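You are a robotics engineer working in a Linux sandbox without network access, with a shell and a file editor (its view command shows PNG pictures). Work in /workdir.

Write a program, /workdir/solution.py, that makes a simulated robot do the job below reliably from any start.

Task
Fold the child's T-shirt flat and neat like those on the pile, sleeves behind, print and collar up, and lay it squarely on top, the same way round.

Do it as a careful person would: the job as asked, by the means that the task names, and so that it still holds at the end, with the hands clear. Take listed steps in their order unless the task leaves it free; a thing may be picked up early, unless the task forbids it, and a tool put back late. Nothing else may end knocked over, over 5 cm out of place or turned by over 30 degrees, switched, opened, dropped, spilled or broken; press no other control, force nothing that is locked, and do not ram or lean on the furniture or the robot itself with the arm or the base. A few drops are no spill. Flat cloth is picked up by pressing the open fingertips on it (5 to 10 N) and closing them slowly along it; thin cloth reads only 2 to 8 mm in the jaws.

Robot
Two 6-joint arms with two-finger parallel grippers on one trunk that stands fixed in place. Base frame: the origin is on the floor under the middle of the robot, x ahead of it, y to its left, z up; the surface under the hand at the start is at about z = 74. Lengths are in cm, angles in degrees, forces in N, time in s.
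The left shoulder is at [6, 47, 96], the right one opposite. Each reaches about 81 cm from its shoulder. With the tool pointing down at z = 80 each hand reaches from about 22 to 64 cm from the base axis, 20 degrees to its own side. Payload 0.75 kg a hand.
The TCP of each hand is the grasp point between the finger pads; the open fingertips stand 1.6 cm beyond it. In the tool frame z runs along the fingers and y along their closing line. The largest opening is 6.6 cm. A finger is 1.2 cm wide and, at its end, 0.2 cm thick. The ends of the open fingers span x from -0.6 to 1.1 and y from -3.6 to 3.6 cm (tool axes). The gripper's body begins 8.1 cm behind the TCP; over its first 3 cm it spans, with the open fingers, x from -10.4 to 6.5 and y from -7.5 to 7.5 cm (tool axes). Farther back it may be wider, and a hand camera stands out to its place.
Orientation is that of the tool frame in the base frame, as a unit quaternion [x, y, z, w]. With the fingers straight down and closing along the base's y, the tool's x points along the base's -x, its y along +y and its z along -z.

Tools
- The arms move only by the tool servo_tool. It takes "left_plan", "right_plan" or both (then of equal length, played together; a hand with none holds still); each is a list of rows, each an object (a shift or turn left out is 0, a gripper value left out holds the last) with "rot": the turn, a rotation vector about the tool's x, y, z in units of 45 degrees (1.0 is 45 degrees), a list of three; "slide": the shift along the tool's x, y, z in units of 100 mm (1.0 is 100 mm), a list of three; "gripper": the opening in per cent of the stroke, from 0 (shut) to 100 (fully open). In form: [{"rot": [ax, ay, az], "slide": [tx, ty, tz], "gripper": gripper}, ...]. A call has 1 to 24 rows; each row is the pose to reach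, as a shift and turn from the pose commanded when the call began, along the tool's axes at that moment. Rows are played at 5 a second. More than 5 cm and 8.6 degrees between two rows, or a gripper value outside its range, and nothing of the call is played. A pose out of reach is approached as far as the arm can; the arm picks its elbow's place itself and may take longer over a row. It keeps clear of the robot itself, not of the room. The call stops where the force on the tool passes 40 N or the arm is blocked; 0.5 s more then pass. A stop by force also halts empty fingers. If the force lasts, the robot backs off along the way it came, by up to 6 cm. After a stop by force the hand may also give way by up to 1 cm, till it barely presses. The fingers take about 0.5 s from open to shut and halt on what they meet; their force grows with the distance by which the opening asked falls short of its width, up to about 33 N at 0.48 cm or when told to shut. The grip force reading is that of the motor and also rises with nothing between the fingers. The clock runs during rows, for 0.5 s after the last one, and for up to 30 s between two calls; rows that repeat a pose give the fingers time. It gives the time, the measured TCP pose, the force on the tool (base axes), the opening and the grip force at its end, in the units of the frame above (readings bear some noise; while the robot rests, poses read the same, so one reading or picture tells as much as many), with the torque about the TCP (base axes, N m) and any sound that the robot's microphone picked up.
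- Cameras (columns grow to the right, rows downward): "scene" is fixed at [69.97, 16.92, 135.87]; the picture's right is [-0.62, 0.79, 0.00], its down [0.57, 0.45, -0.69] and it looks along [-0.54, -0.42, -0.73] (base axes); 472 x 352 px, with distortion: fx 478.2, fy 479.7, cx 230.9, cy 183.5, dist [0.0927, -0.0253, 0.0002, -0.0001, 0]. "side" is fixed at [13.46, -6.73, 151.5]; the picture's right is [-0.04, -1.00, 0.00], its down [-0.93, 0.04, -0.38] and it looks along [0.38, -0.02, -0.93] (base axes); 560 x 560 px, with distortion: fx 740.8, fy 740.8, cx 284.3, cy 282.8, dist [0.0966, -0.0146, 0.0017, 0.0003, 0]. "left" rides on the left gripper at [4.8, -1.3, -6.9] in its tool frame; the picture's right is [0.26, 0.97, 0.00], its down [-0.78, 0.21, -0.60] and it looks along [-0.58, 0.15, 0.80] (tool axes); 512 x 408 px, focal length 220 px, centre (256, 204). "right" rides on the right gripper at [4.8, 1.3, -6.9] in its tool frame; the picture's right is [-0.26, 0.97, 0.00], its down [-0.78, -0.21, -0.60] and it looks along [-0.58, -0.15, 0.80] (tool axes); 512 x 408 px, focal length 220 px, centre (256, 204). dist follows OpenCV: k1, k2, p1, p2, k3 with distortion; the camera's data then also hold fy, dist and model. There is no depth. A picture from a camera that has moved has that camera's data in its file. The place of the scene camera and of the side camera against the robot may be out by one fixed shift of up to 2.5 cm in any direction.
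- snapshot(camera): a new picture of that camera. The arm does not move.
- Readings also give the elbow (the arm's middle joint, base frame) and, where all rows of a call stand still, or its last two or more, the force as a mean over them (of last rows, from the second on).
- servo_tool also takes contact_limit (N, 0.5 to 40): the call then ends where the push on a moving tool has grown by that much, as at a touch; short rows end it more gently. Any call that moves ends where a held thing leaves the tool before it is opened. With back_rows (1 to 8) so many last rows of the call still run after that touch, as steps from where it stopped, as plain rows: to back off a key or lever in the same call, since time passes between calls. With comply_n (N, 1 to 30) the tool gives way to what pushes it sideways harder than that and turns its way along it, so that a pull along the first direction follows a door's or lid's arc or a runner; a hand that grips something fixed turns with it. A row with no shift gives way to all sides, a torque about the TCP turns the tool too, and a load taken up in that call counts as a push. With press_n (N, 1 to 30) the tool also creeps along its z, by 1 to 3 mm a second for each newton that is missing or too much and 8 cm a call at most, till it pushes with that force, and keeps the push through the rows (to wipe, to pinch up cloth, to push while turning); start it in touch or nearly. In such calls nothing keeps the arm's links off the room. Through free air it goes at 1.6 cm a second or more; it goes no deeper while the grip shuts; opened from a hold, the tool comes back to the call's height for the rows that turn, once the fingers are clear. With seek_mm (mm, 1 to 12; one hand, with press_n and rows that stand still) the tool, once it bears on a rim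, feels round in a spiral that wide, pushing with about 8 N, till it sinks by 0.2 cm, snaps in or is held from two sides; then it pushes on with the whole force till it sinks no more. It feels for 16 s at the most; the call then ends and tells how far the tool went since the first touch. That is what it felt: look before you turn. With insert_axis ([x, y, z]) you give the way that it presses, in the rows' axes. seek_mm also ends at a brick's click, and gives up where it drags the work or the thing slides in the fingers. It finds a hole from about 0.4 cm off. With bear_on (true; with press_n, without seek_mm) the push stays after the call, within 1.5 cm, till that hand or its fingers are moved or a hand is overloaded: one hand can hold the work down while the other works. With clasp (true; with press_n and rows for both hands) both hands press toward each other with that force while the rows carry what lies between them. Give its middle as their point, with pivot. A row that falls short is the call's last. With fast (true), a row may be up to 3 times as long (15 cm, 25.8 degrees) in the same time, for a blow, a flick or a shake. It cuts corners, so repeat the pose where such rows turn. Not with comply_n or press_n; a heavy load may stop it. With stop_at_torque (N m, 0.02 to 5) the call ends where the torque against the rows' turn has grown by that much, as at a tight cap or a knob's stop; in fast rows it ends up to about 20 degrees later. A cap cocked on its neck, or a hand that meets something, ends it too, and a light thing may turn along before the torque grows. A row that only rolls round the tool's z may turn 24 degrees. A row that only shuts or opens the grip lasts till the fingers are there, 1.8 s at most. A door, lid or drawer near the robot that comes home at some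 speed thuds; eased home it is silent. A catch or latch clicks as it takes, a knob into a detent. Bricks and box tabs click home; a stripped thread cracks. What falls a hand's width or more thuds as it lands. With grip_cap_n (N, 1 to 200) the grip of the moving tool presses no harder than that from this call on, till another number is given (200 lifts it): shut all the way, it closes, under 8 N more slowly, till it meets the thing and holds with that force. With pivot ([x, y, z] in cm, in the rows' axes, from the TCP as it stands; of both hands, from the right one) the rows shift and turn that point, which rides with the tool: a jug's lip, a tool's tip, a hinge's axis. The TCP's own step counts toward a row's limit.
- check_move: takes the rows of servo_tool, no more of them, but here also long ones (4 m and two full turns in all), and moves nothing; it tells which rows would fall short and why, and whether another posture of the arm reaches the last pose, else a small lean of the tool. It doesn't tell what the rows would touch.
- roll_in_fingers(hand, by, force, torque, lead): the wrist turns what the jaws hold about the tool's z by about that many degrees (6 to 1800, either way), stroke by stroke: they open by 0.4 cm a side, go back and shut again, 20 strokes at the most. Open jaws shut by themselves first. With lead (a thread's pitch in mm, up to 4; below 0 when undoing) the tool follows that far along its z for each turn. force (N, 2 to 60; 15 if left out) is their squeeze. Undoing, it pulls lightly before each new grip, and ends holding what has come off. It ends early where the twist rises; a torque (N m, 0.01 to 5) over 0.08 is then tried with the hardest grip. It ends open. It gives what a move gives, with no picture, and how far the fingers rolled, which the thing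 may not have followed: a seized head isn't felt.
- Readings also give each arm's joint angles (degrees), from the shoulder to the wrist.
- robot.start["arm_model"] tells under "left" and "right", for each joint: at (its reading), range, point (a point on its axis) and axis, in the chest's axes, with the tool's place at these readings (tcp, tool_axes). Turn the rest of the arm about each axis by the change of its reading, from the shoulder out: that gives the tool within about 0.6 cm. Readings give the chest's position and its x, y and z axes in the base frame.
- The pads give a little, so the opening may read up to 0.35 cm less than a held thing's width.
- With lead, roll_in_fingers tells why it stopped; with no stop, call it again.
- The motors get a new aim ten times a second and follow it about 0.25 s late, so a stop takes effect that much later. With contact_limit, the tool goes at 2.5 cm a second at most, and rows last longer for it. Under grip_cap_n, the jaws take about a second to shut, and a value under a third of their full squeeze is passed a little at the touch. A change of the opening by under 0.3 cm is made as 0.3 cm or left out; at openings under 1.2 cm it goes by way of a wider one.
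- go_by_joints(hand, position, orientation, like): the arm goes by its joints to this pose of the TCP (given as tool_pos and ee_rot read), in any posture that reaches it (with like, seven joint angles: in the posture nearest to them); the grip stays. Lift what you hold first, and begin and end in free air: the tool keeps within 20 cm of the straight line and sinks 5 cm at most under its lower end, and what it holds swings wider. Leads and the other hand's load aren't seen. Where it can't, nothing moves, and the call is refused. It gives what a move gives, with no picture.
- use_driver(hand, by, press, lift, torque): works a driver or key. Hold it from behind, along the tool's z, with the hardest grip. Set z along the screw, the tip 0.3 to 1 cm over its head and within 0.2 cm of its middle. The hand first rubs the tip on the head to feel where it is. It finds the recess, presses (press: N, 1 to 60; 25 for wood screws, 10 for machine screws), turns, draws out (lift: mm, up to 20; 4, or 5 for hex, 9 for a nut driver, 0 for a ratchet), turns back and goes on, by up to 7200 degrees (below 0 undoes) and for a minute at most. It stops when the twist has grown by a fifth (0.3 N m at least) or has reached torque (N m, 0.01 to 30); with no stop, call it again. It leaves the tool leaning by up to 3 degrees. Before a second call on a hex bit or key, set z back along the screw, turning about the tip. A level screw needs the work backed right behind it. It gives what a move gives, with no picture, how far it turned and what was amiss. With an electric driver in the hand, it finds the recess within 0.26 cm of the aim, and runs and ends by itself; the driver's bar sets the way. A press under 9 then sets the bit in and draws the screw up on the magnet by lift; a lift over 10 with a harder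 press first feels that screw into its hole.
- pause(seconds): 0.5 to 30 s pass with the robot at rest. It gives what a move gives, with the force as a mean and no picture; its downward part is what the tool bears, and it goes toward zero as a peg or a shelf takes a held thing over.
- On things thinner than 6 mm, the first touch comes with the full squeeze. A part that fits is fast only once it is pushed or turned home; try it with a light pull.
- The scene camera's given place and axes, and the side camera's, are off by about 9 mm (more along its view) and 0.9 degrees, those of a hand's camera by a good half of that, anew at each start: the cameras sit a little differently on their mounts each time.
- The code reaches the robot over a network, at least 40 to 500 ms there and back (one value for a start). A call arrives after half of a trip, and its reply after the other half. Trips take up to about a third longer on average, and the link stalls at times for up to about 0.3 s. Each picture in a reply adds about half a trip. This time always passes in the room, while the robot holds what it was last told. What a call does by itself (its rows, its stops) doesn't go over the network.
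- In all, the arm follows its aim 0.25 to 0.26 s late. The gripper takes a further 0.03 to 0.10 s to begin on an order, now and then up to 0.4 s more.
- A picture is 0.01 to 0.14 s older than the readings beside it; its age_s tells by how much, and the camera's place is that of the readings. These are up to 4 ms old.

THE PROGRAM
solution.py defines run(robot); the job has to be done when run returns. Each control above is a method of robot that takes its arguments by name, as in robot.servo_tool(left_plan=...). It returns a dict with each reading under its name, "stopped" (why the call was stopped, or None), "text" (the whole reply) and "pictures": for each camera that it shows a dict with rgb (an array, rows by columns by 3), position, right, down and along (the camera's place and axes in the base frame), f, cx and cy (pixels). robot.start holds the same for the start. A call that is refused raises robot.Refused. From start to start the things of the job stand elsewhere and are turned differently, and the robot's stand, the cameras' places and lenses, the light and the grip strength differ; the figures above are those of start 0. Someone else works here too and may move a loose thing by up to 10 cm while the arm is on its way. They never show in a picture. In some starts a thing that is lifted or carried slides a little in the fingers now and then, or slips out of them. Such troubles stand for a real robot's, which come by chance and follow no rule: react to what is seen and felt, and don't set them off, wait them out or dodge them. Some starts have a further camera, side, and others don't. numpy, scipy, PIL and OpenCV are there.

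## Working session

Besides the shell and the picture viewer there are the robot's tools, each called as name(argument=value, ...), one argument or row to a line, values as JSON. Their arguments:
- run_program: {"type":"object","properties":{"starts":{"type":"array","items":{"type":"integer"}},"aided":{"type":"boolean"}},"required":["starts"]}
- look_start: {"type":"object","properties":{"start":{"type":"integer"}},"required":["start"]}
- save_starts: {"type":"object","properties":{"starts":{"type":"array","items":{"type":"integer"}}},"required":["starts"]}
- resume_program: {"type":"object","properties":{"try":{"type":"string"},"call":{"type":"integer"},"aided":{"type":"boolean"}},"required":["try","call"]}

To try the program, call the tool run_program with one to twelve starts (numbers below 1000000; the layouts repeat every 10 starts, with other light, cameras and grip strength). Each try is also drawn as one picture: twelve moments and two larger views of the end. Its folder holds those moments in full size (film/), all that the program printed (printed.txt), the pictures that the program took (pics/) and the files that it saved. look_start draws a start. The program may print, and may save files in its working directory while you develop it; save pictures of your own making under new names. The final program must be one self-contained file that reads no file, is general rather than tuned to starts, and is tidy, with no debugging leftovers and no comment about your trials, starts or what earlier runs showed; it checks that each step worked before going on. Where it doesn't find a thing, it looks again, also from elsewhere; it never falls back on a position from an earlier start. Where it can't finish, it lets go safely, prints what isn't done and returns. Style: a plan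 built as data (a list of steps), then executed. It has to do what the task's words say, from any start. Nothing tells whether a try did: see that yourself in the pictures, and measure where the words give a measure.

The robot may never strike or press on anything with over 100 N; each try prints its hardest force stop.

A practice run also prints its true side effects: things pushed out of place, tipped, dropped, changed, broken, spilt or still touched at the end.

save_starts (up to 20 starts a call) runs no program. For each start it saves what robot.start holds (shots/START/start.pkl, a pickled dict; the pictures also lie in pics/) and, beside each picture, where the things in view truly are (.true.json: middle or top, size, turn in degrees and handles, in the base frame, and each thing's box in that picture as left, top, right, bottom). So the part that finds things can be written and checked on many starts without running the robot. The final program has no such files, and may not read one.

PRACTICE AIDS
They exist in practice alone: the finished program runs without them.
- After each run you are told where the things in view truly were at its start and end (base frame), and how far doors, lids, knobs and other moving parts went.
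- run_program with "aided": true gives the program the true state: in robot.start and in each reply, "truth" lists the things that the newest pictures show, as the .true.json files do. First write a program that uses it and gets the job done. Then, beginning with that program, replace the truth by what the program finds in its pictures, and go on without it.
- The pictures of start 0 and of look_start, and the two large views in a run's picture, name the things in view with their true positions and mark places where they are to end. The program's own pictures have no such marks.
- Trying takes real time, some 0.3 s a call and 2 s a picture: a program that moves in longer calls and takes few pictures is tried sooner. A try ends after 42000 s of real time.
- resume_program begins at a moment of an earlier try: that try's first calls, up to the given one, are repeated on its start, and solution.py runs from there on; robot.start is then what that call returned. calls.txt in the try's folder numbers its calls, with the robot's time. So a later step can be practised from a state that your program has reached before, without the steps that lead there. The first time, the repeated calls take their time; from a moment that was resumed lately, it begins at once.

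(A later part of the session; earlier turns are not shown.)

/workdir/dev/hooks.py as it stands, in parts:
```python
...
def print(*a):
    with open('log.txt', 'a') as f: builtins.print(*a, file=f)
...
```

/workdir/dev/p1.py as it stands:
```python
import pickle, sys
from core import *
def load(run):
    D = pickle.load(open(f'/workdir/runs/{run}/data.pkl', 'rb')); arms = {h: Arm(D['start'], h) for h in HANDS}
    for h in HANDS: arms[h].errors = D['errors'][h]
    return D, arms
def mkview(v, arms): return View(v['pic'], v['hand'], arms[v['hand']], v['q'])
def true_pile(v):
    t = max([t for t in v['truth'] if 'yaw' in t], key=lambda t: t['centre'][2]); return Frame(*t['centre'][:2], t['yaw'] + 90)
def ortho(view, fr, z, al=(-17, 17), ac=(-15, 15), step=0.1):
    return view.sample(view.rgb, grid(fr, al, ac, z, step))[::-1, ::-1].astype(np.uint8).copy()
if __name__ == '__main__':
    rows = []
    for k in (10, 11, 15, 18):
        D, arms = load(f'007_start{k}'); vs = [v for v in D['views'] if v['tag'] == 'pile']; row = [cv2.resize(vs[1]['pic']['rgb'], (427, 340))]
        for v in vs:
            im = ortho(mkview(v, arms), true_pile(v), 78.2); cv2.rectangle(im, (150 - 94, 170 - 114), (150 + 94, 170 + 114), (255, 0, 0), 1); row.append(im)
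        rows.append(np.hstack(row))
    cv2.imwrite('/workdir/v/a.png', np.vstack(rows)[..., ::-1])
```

View /workdir/v/a.png

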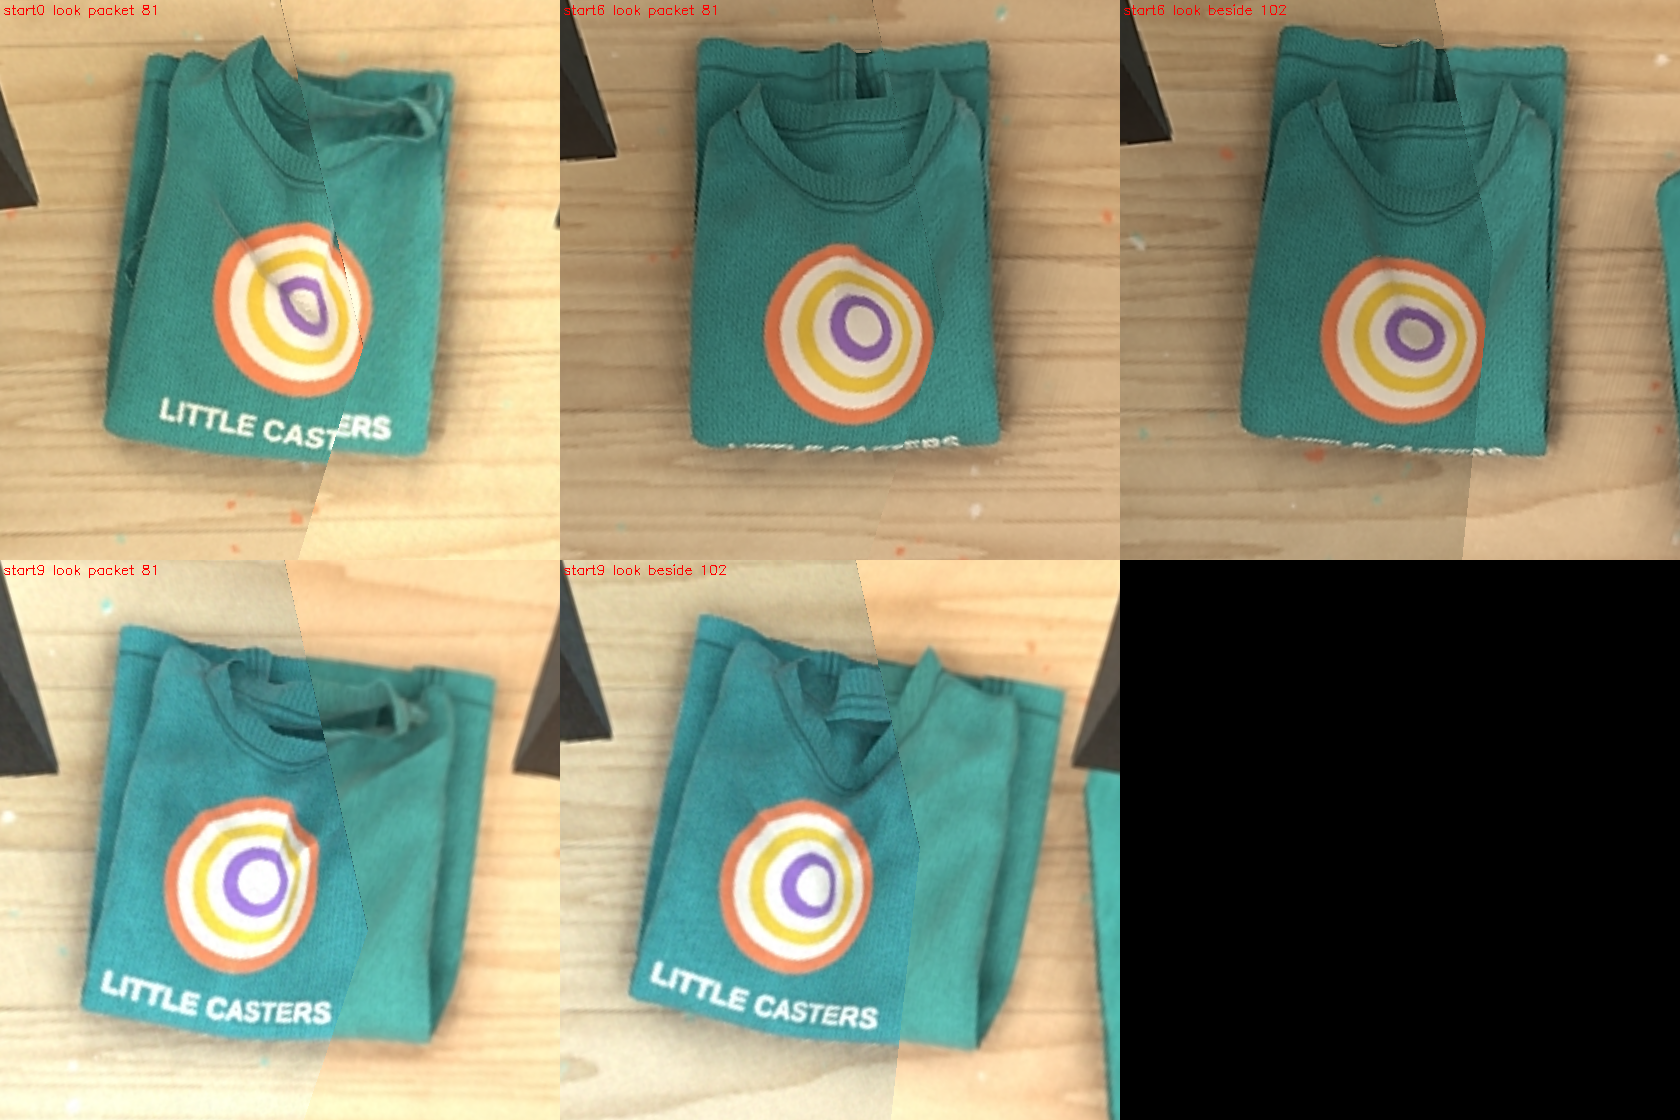

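```bash
cd /workdir/dev; cat > t2.py <<'EOF'
from p1 import *
import re
for run,pat in (('008_start5','half|strip'),('008_start13','half|strip'),('008_start3','fold1|turned'),('008_start5','fold1|turned'),('008_start1','fold1|turned'),('008_start6','half|strip'),('008_start0','half|strip')):
    D, arms = load(run); print(run)
    for v in D['views']:
        if re.search(pat, v['tag']):
            t = [t for t in v['truth'] if 'own_corners' in t]
            if t: print('  ', v['n'], v['tag'], v['hand'], np.array(t[0]['own_corners'])[:, :2].tolist(), t[0]['neck'])
print(D['views'][-1]['truth'])
a = arms['right']; print(a.hand_length, a.points, a.range)
EOF
python3 t2.py; cat ../shots/5/pics/000_side.true.json | head -c 1500
```

```text
008_start5
   69 look strip left [[69.5, -2.8], [69.6, -5.0], [37.0, 6.3], [36.5, -6.5]] [28.3, -0.1, 74.2]
   70 look strip right [[69.5, -2.8], [69.6, -5.0], [37.0, 6.3], [36.5, -6.5]] [28.3, -0.1, 74.2]
   75 half left [[69.5, -2.7], [69.6, -4.9], [37.0, 6.4], [36.2, -6.7]] [28.7, 0.1, 74.2]
   76 half right [[69.5, -2.7], [69.6, -4.9], [37.0, 6.4], [36.2, -6.7]] [28.7, 0.1, 74.2]
   82 half left [[69.5, -2.7], [69.6, -4.9], [37.1, 6.5], [36.2, -6.7]] [28.7, 0.2, 74.2]
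   83 half right [[69.5, -2.7], [69.6, -4.9], [37.1, 6.5], [36.2, -6.7]] [28.7, 0.2, 74.2]
   89 half left [[69.5, -2.7], [69.6, -4.9], [37.0, 6.5], [36.2, -6.7]] [28.5, 0.1, 74.2]
   90 half right [[69.5, -2.7], [69.6, -4.9], [37.0, 6.5], [36.2, -6.7]] [28.6, 0.1, 74.2]
   92 half left [[69.5, -2.7], [69.6, -4.9], [37.0, 6.5], [36.2, -6.7]] [28.2, 0.2, 74.2]
   93 half right [[69.5, -2.7], [69.6, -4.9], [37.0, 6.5], [36.2, -6.7]] [28.2, 0.2, 74.2]
   97 half left [[69.5, -2.7], [69.6, -4.9], [37.0, 6.5], [36.2, -6.7]] [28.2, 0.2, 74.2]
   98 half right [[69.5, -2.7], [69.6, -4.9], [37.0, 6.5], [36.2, -6.7]] [28.2, 0.2, 74.2]
008_start13
   63 look strip left [[70.2, 1.1], [69.9, -1.6], [37.1, 7.9], [37.0, -6.2]] [28.0, 1.3, 74.2]
   64 look strip right [[70.2, 1.1], [69.9, -1.6], [37.1, 7.9], [37.0, -6.2]] [28.0, 1.3, 74.2]
   69 half left [[70.2, 1.2], [69.9, -1.6], [37.2, 7.7], [36.8, -6.2]] [28.8, 1.6, 74.2]
   70 half right [[70.2, 1.2], [69.9, -1.6], [37.2, 7.7], [36.8, -6.2]] [28.8, 1.6, 74.2]
   76 half left [[70.2, 1.2], [69.9, -1.6], [37.3, 7.8], [36.8, -6.1]] [28.9, 1.6, 74.4]
   82 half left [[70.2, 1.2], [69.9, -1.6], [37.3, 7.9], [36.8, -6.1]] [28.8, 1.6, 74.3]
   84 half left [[64.2, 1.4], [64.4, -0.9], [30.4, 1.9], [36.9, -5.8]] [25.9, -5.1, 84.1]
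   85 half right [[64.0, 1.4], [64.3, -0.9], [30.3, 1.8], [36.8, -5.7]] [26.0, -5.2, 84.2]
   89 half left [[63.8, 1.3], [64.2, -1.7], [39.5, -2.8], [47.1, -6.7]] [45.9, -10.7, 77.1]
   90 half right [[63.8, 1.3], [64.2, -1.7], [39.5, -2.8], [47.1, -6.7]] [45.9, -10.7, 77.1]
008_start3
   19 look turned left [[59.0, -15.2], [27.5, -5.5], [28.7, 29.5], [76.5, 15.3]] [54.9, 31.0, 74.2]
   20 look turned right [[59.0, -15.2], [27.5, -5.5], [28.7, 29.5], [76.5, 15.3]] [54.9, 31.0, 74.2]
   25 fold1 left [[58.5, -15.2], [28.6, -5.8], [29.2, 29.0], [76.1, 15.5]] [54.2, 30.8, 74.2]
   26 fold1 right [[58.5, -15.2], [28.6, -5.8], [29.2, 29.0], [76.1, 15.5]] [54.2, 30.8, 74.2]
   32 fold1 right [[58.5, -15.2], [27.9, -5.7], [29.3, 28.9], [76.1, 15.5]] [54.2, 30.8, 74.2]
   38 fold1 right [[58.5, -15.2], [28.3, -5.9], [29.4, 28.9], [76.1, 15.5]] [54.2, 30.8, 74.2]
   41 fold1 left [[58.5, -15.2], [28.3, -2.3], [55.4, 21.5], [76.1, 15.5]] [54.2, 30.8, 74.2]
   42 fold1 right [[58.5, -15.2], [28.3, -2.3], [55.4, 21.5], [76.1, 15.5]] [54.2, 30.8, 74.2]
008_start5
   19 look turned left [[58.8, -15.2], [27.2, -5.5], [28.5, 29.6], [76.5, 15.4]] [54.8, 31.0, 74.2]
   20 look turned right [[58.8, -15.2], [27.2, -5.5], [28.5, 29.6], [76.5, 15.4]] [54.8, 31.0, 74.2]
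   25 fold1 left [[57.4, -15.4], [27.8, -5.3], [29.2, 29.2], [75.6, 15.2]] [54.0, 30.9, 74.2]
   26 fold1 right [[57.4, -15.4], [27.8, -5.3], [29.2, 29.2], [75.6, 15.2]] [54.0, 30.9, 74.2]
   32 fold1 right [[57.3, -15.4], [28.6, -5.6], [29.2, 29.2], [75.5, 15.0]] [54.0, 30.8, 74.2]
   35 fold1 left [[57.7, -15.6], [38.7, -8.7], [55.8, 21.9], [75.4, 15.2]] [53.5, 30.6, 74.2]
   36 fold1 right [[57.7, -15.6], [38.7, -8.7], [55.8, 21.9], [75.4, 15.2]] [53.5, 30.6, 74.2]
008_start1
   19 look turned left [[58.6, -15.6], [27.3, -5.2], [29.2, 29.7], [76.8, 14.8]] [55.4, 30.7, 74.2]
   20 look turned right [[58.6, -15.6], [27.3, -5.2], [29.2, 29.7], [76.8, 14.8]] [55.4, 30.7, 74.2]
   25 fold1 left [[57.7, -15.5], [28.6, -5.4], [30.1, 29.4], [76.1, 15.0]] [54.6, 30.6, 74.2]
   26 fold1 right [[57.7, -15.5], [28.6, -5.4], [30.2, 29.4], [76.1, 15.0]] [54.6, 30.6, 74.2]
   29 fold1 left [[57.7, -15.5], [27.1, -5.2], [32.9, 28.9], [76.1, 15.0]] [54.6, 30.6, 74.2]
   30 fold1 right [[57.7, -15.5], [27.1, -5.2], [32.9, 28.9], [76.1, 15.0]] [54.6, 30.6, 74.2]
008_start6
   63 look strip left [[69.5, 0.4], [68.8, -0.9], [37.2, 8.6], [36.9, -6.4]] [27.8, 1.4, 74.2]
   64 look strip right [[69.5, 0.4], [68.8, -0.9], [37.2, 8.6], [36.9, -6.4]] [27.8, 1.4, 74.2]
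   69 half left [[69.4, 0.5], [68.8, -0.9], [37.1, 8.6], [36.5, -6.3]] [28.6, 1.5, 74.2]
   70 half right [[69.4, 0.5], [68.8, -0.9], [37.1, 8.6], [36.5, -6.3]] [28.6, 1.5, 74.2]
   72 half left [[61.7, 0.8], [61.2, -0.6], [36.1, 8.3], [37.2, -5.7]] [31.2, 1.4, 94.5]
   73 half right [[61.7, 0.8], [61.2, -0.6], [36.1, 8.3], [37.2, -5.6]] [31.2, 1.4, 94.5]
   77 half left [[61.8, 1.1], [61.3, -0.4], [49.6, 7.7], [45.0, 6.3]] [54.9, 0.4, 77.0]
   78 half right [[61.8, 1.1], [61.3, -0.4], [49.6, 7.7], [45.0, 6.3]] [54.9, 0.5, 77.0]
008_start0
   63 look strip left [[69.3, 1.7], [68.4, -3.8], [37.7, 8.1], [36.7, -5.1]] [28.1, 1.2, 74.2]
   64 look strip right [[69.3, 1.7], [68.4, -3.8], [37.7, 8.1], [36.7, -5.1]] [28.1, 1.2, 74.2]
   69 half left [[69.3, 1.9], [68.4, -3.7], [38.0, 8.0], [36.6, -4.9]] [28.3, 1.8, 74.2]
   70 half right [[69.3, 1.9], [68.4, -3.7], [38.0, 8.0], [36.6, -4.9]] [28.3, 1.8, 74.2]
   72 half left [[62.1, 2.3], [61.6, -3.3], [37.6, 7.5], [37.5, -5.0]] [31.6, 1.4, 95.0]
   73 half right [[62.1, 2.3], [61.6, -3.3], [37.6, 7.5], [37.5, -5.0]] [31.6, 1.4, 95.0]
   77 half left [[62.0, 1.7], [61.5, -3.1], [53.1, 5.8], [53.0, 8.2]] [55.5, -1.1, 76.9]
   78 half right [[62.0, 1.7], [61.6, -3.1], [53.1, 5.8], [53.0, 8.2]] [55.5, -1.1, 76.9]
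[{'name': 'teal class t-shirt', 'centre': [38.3, -44.5, 79.2], 'corners': [[26.6, -40.8, 78.8], [33.7, -56.5, 79.3], [51.9, -47.3, 78.5], [44.2, -32.2, 75.4]], 'top_z': 81.8, 'own_corners': [[46.2, -36.2, 80.0], [48.5, -41.4, 79.2], [36.9, -38.9, 80.1], [35.0, -36.6, 78.3]], 'lies_open': 0.27, 'neck': [48.3, -42.2, 79.4]}, {'name': 'folded class t-shirt', 'centre': [41.8, -46.0, 77.1], 'size': [18.9, 22.9, 2.1], 'yaw': -74.0, 'tilt': 0, 'foot_top_z': [76.1, 78.2]}, {'name': 'folded class t-shirt', 'centre': [42.8, -44.7, 75.0], 'size': [18.9, 22.9, 2.1], 'yaw': -77.0, 'tilt': 0, 'foot_top_z': [73.8, 76.2]}]
21.572391741297487 [[  5.99 -47.    91.2 ]
 [  5.99 -47.    96.01]
 [ 15.34 -41.2  124.55]
 [ 32.1  -30.8  121.27]
 [ 40.49 -25.6  119.63]
 [ 40.35 -25.69 109.16]] [[-175.  175.]
 [-104.   70.]
 [   2.  178.]
 [-175.  175.]
 [-105.  126.]
 [-175.  175.]]
{"time_s": 0.0, "things": [{"name": "teal class t-shirt", "centre": [43.8, -12.1, 74.2], "corners": [[19.4, 2.5, 74.2], [22.1, -30.6, 74.2], [57.3, -36.4, 74.3], [53.2, 13.9, 74.3]], "top_z": 74.8, "own_corners": [[22.1, -30.6, 74.2], [19.4, 2.5, 74.2], [53.2, 13.9, 74.3], [57.3, -36.4, 74.3]], "lies_open": 1.0, "neck": [64.0, -10.5, 74.2], "box": [51, 37, 541, 493]}]}
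```

```bash
cd /workdir/dev; cat > t2.py <<'EOF'
from p1 import *
import re
for k in (0,2,4,5,6,8,11,13):
    D, arms = load(f'008_start{k}'); print(k)
    for v in D['views']:
        if re.search('turned|fold|near|dragged|far', v['tag']) and v['hand']=='right':
            t = [t for t in v['truth'] if 'own_corners' in t]
            if t: print('  %3d %-13s'%(v['n'], v['tag']), ' '.join('(%5.1f %5.1f %4.1f)'%(c[0],c[1],c[2]-74) for c in t[0]['own_corners']+[t[0]['neck']]))
EOF
python3 t2.py
```

```text
0
   20 look turned   ( 57.9 -15.9  0.2) ( 26.5  -5.4  0.2) ( 28.7  29.7  0.2) ( 76.4  14.4  0.2) ( 55.1  30.5  0.2)
   26 fold1         ( 56.5 -15.8  0.2) ( 28.2  -5.0  0.8) ( 31.0  29.0  1.1) ( 75.2  14.7  0.2) ( 53.7  30.4  0.2)
   30 fold1         ( 57.0 -15.9  0.2) ( 38.8  -8.7  1.7) ( 57.2  21.4  1.7) ( 75.1  14.8  0.2) ( 53.5  30.4  0.2)
   34 look near     ( 57.0 -15.9  0.2) ( 40.1  -9.7  1.0) ( 60.8  18.3  1.2) ( 75.2  14.8  0.2) ( 53.6  30.3  0.2)
   42 look dragged  ( 48.7  -9.3  0.2) ( 30.0  -8.7  1.0) ( 41.7  24.1  1.3) ( 56.9  25.1  0.2) ( 31.8  33.9  0.2)
   48 fold-1        ( 47.6  -9.0  0.1) ( 30.8  -8.8  1.0) ( 42.3  23.8  1.3) ( 56.7  24.7  0.9) ( 32.4  33.6  0.2)
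   52 fold-1        ( 36.0  -9.0  0.9) ( 30.5  -8.8  1.0) ( 39.3  23.4  2.0) ( 28.6  25.7  1.9) ( 32.7  33.5  0.2)
   56 look far      ( 33.2  -8.7  1.5) ( 28.1  -8.0  1.0) ( 38.8  23.3  1.8) ( 25.5  24.2  1.7) ( 32.8  33.4  0.2)
2
   20 look turned   ( 59.0 -14.8  0.2) ( 27.3  -5.4  0.2) ( 28.4  29.9  0.2) ( 76.6  16.0  0.2) ( 54.7  31.4  0.2)
   26 fold1         ( 58.0 -14.6  0.2) ( 28.8  -5.3  0.9) ( 30.4  28.2  1.0) ( 75.4  16.3  0.2) ( 53.4  31.5  0.2)
   30 fold1         ( 58.3 -14.8  0.2) ( 39.3  -8.2  2.3) ( 55.9  21.5  2.0) ( 75.3  16.5  0.2) ( 53.1  31.3  0.2)
   34 look near     ( 58.3 -14.8  0.2) ( 40.7  -9.5  1.7) ( 57.9  19.2  0.9) ( 75.3  16.5  0.2) ( 53.1  31.3  0.2)
   42 look dragged  ( 50.0  -8.8  0.2) ( 31.0  -8.9  1.6) ( 39.9  23.6  0.9) ( 57.4  25.8  0.2) ( 32.0  34.0  0.2)
   48 fold-1        ( 48.2  -8.3  0.4) ( 32.7  -9.0  1.6) ( 41.2  23.3  1.2) ( 55.9  25.6  1.3) ( 33.4  33.6  0.2)
   52 fold-1        ( 36.4  -8.9  1.7) ( 32.4  -9.1  1.6) ( 39.9  23.1  1.5) ( 28.9  25.7  2.4) ( 33.8  33.4  0.2)
   56 look far      ( 33.0  -8.9  1.9) ( 29.9  -8.9  1.7) ( 39.9  22.8  1.5) ( 26.0  24.8  2.0) ( 33.9  33.4  0.2)
4
   20 look turned   ( 58.9 -14.9  0.2) ( 27.3  -5.2  0.2) ( 28.7  30.1  0.2) ( 76.8  15.7  0.2) ( 55.2  31.4  0.2)
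   26 fold1         ( 57.9 -14.9  0.2) ( 28.7  -4.8  0.1) ( 29.8  29.7  0.4) ( 76.1  15.7  0.2) ( 54.4  31.2  0.2)
   30 fold1         ( 58.2 -15.0  0.2) ( 39.3  -8.1  1.6) ( 56.5  22.7  1.2) ( 76.0  15.8  0.2) ( 54.1  31.2  0.2)
   34 look near     ( 58.2 -15.0  0.2) ( 40.7  -9.1  1.6) ( 58.0  21.0  1.1) ( 76.0  15.8  0.2) ( 54.1  31.2  0.2)
   42 look dragged  ( 50.7  -8.3  0.2) ( 30.5  -9.0  1.8) ( 38.9  25.3  1.2) ( 57.5  26.3  0.2) ( 32.0  34.2  0.2)
   48 fold-1        ( 48.6  -8.0  0.3) ( 31.8  -9.1  1.8) ( 40.0  24.8  1.3) ( 55.8  26.4  1.1) ( 33.2  33.9  0.2)
   52 fold-1        ( 36.5  -8.5  1.9) ( 31.7  -9.1  1.8) ( 39.9  24.6  1.3) ( 28.0  25.6  2.7) ( 33.6  33.7  0.2)
   56 look far      ( 32.9  -8.4  1.3) ( 30.2  -8.9  1.9) ( 39.9  24.5  1.3) ( 24.8  24.0  1.7) ( 33.6  33.7  0.2)
5
   20 look turned   ( 58.8 -15.2  0.2) ( 27.2  -5.5  0.2) ( 28.5  29.6  0.2) ( 76.5  15.4  0.2) ( 54.8  31.0  0.2)
   26 fold1         ( 57.4 -15.4  0.2) ( 27.8  -5.3  0.1) ( 29.2  29.2  0.4) ( 75.6  15.2  0.2) ( 54.0  30.9  0.2)
   32 fold1         ( 57.3 -15.4  0.2) ( 28.6  -5.6  0.3) ( 29.2  29.2  0.4) ( 75.5  15.0  0.2) ( 54.0  30.8  0.2)
   36 fold1         ( 57.7 -15.6  0.2) ( 38.7  -8.7  1.8) ( 55.8  21.9  0.6) ( 75.4  15.2  0.2) ( 53.5  30.6  0.2)
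   40 look near     ( 57.7 -15.6  0.2) ( 39.6  -9.4  1.9) ( 57.1  20.6  1.0) ( 75.4  15.2  0.2) ( 53.5  30.6  0.2)
   48 look dragged  ( 50.2  -8.6  0.2) ( 30.1  -8.3  1.9) ( 38.9  25.5  1.1) ( 57.9  25.8  0.2) ( 32.6  34.4  0.2)
   54 fold-1        ( 48.2  -8.0  0.3) ( 31.6  -8.6  1.8) ( 39.5  25.0  1.1) ( 57.5  25.2  1.0) ( 33.1  33.9  0.2)
   58 fold-1        ( 36.5  -8.2  1.5) ( 31.4  -8.6  1.8) ( 39.5  25.0  1.0) ( 28.4  26.0  2.7) ( 33.2  33.9  0.2)
   62 look far      ( 31.6  -8.3  2.3) ( 29.8  -8.3  1.9) ( 39.6  24.7  1.0) ( 26.9  25.6  2.6) ( 33.4  33.7  0.2)
6
   20 look turned   ( 58.1 -15.8  0.2) ( 26.8  -5.6  0.2) ( 28.8  29.6  0.2) ( 76.5  14.5  0.2) ( 55.1  30.4  0.2)
   26 fold1         ( 57.0 -15.8  0.2) ( 28.5  -5.1  0.5) ( 29.1  28.7  1.1) ( 75.6  14.6  0.2) ( 54.1  30.4  0.2)
   30 fold1         ( 57.3 -15.9  0.2) ( 39.0  -8.6  1.8) ( 55.7  21.3  2.3) ( 75.5  14.7  0.2) ( 53.8  30.3  0.2)
   34 look near     ( 57.3 -15.9  0.2) ( 40.7  -9.4  1.4) ( 58.8  18.8  1.1) ( 75.5  14.7  0.2) ( 53.8  30.3  0.2)
   42 look dragged  ( 49.6  -9.2  0.2) ( 30.8  -8.4  1.3) ( 40.1  24.3  1.4) ( 57.4  25.4  0.2) ( 32.1  33.9  0.2)
   48 fold-1        ( 47.4  -8.8  0.3) ( 32.3  -8.4  1.3) ( 41.1  24.0  1.4) ( 55.9  25.2  1.3) ( 33.3  33.5  0.2)
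   52 fold-1        ( 36.0  -8.8  1.3) ( 32.1  -8.5  1.3) ( 40.1  23.9  1.7) ( 28.1  25.8  2.9) ( 33.3  33.5  0.2)
   56 look far      ( 30.5  -8.6  2.0) ( 29.1  -8.1  1.3) ( 39.7  23.3  1.7) ( 24.7  24.5  1.9) ( 33.5  33.2  0.2)
8
   20 look turned   ( 58.3 -15.6  0.2) ( 27.0  -5.3  0.2) ( 29.1  30.0  0.2) ( 76.9  14.7  0.2) ( 55.5  30.7  0.2)
   26 fold1         ( 57.3 -15.6  0.2) ( 28.6  -5.1  0.9) ( 30.0  29.6  0.5) ( 76.1  14.5  0.2) ( 54.9  30.6  0.2)
   30 fold1         ( 57.4 -15.7  0.2) ( 39.0  -8.5  2.0) ( 56.9  21.8  2.2) ( 76.1  14.6  0.2) ( 54.6  30.5  0.2)
   34 look near     ( 57.4 -15.7  0.2) ( 41.0  -9.6  1.8) ( 58.4  19.9  1.7) ( 76.1  14.6  0.2) ( 54.6  30.5  0.2)
   42 look dragged  ( 49.7  -9.4  0.2) ( 31.2  -9.0  1.8) ( 38.9  24.5  1.7) ( 57.4  25.2  0.2) ( 32.0  33.5  0.2)
   48 fold-1        ( 48.1  -8.9  0.2) ( 32.2  -9.0  1.8) ( 40.2  24.0  1.7) ( 56.4  24.7  0.9) ( 33.5  33.2  0.2)
   52 fold-1        ( 36.6  -9.1  1.5) ( 32.1  -9.1  1.8) ( 39.9  23.9  1.6) ( 28.3  25.4  2.7) ( 33.7  33.1  0.2)
   56 look far      ( 31.9  -9.3  1.4) ( 29.1  -8.6  1.8) ( 40.0  23.5  1.6) ( 25.7  24.5  1.7) ( 34.0  32.9  0.2)
11
   20 look turned   ( 58.5 -15.5  0.2) ( 27.3  -5.1  0.2) ( 29.3  29.9  0.2) ( 76.9  14.7  0.2) ( 55.5  30.7  0.2)
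   26 fold1         ( 57.4 -15.5  0.2) ( 28.9  -4.8  0.8) ( 30.2  29.5  0.5) ( 76.0  14.9  0.2) ( 54.6  30.6  0.2)
   30 fold1         ( 57.6 -15.6  0.2) ( 39.1  -8.1  2.0) ( 56.6  22.1  0.6) ( 76.0  14.9  0.2) ( 54.4  30.7  0.2)
   34 look near     ( 57.6 -15.6  0.2) ( 40.0  -8.9  1.8) ( 58.4  20.3  1.2) ( 76.0  14.9  0.2) ( 54.4  30.7  0.2)
   42 look dragged  ( 50.2  -9.1  0.2) ( 30.4  -8.5  1.8) ( 39.5  25.0  1.4) ( 58.1  25.3  0.3) ( 32.8  34.0  0.2)
   48 fold-1        ( 48.2  -8.5  0.4) ( 31.7  -8.8  1.8) ( 40.4  24.4  1.4) ( 56.9  25.3  0.6) ( 33.7  33.5  0.2)
   52 fold-1        ( 36.7  -8.5  1.8) ( 31.6  -8.8  1.8) ( 40.2  24.2  1.6) ( 29.0  25.5  2.7) ( 33.9  33.4  0.2)
   56 look far      ( 32.0  -8.5  1.2) ( 29.1  -8.4  1.8) ( 40.2  23.9  1.6) ( 27.1  25.4  1.3) ( 34.1  33.2  0.2)
13
   20 look turned   ( 58.5 -15.8  0.2) ( 27.2  -5.7  0.2) ( 28.9  29.5  0.2) ( 76.7  14.7  0.2) ( 55.2  30.5  0.2)
   26 fold1         ( 57.5 -15.7  0.2) ( 28.7  -5.5  0.9) ( 29.8  29.1  1.0) ( 75.8  14.8  0.2) ( 54.3  30.4  0.2)
   30 fold1         ( 57.6 -15.7  0.2) ( 39.1  -8.6  1.9) ( 55.5  22.0  1.6) ( 75.8  14.8  0.2) ( 54.2  30.4  0.2)
   34 look near     ( 57.6 -15.7  0.2) ( 40.4  -9.7  1.7) ( 57.8  20.0  2.0) ( 75.8  14.8  0.2) ( 54.2  30.4  0.2)
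   42 look dragged  ( 50.2  -9.2  0.2) ( 30.8  -9.1  1.8) ( 39.0  24.6  2.0) ( 57.8  25.3  0.2) ( 32.5  33.7  0.2)
   48 fold-1        ( 48.2  -8.9  0.9) ( 31.8  -9.1  1.8) ( 40.1  24.1  2.0) ( 56.8  25.2  1.1) ( 33.7  33.5  0.2)
   52 fold-1        ( 36.6  -9.0  2.1) ( 31.8  -9.1  1.8) ( 39.8  24.2  1.7) ( 29.0  25.6  2.9) ( 33.8  33.4  0.2)
   56 look far      ( 31.5  -9.1  1.7) ( 28.9  -8.6  1.8) ( 39.8  23.7  1.7) ( 25.9  24.7  2.3) ( 34.2  33.2  0.2)
```

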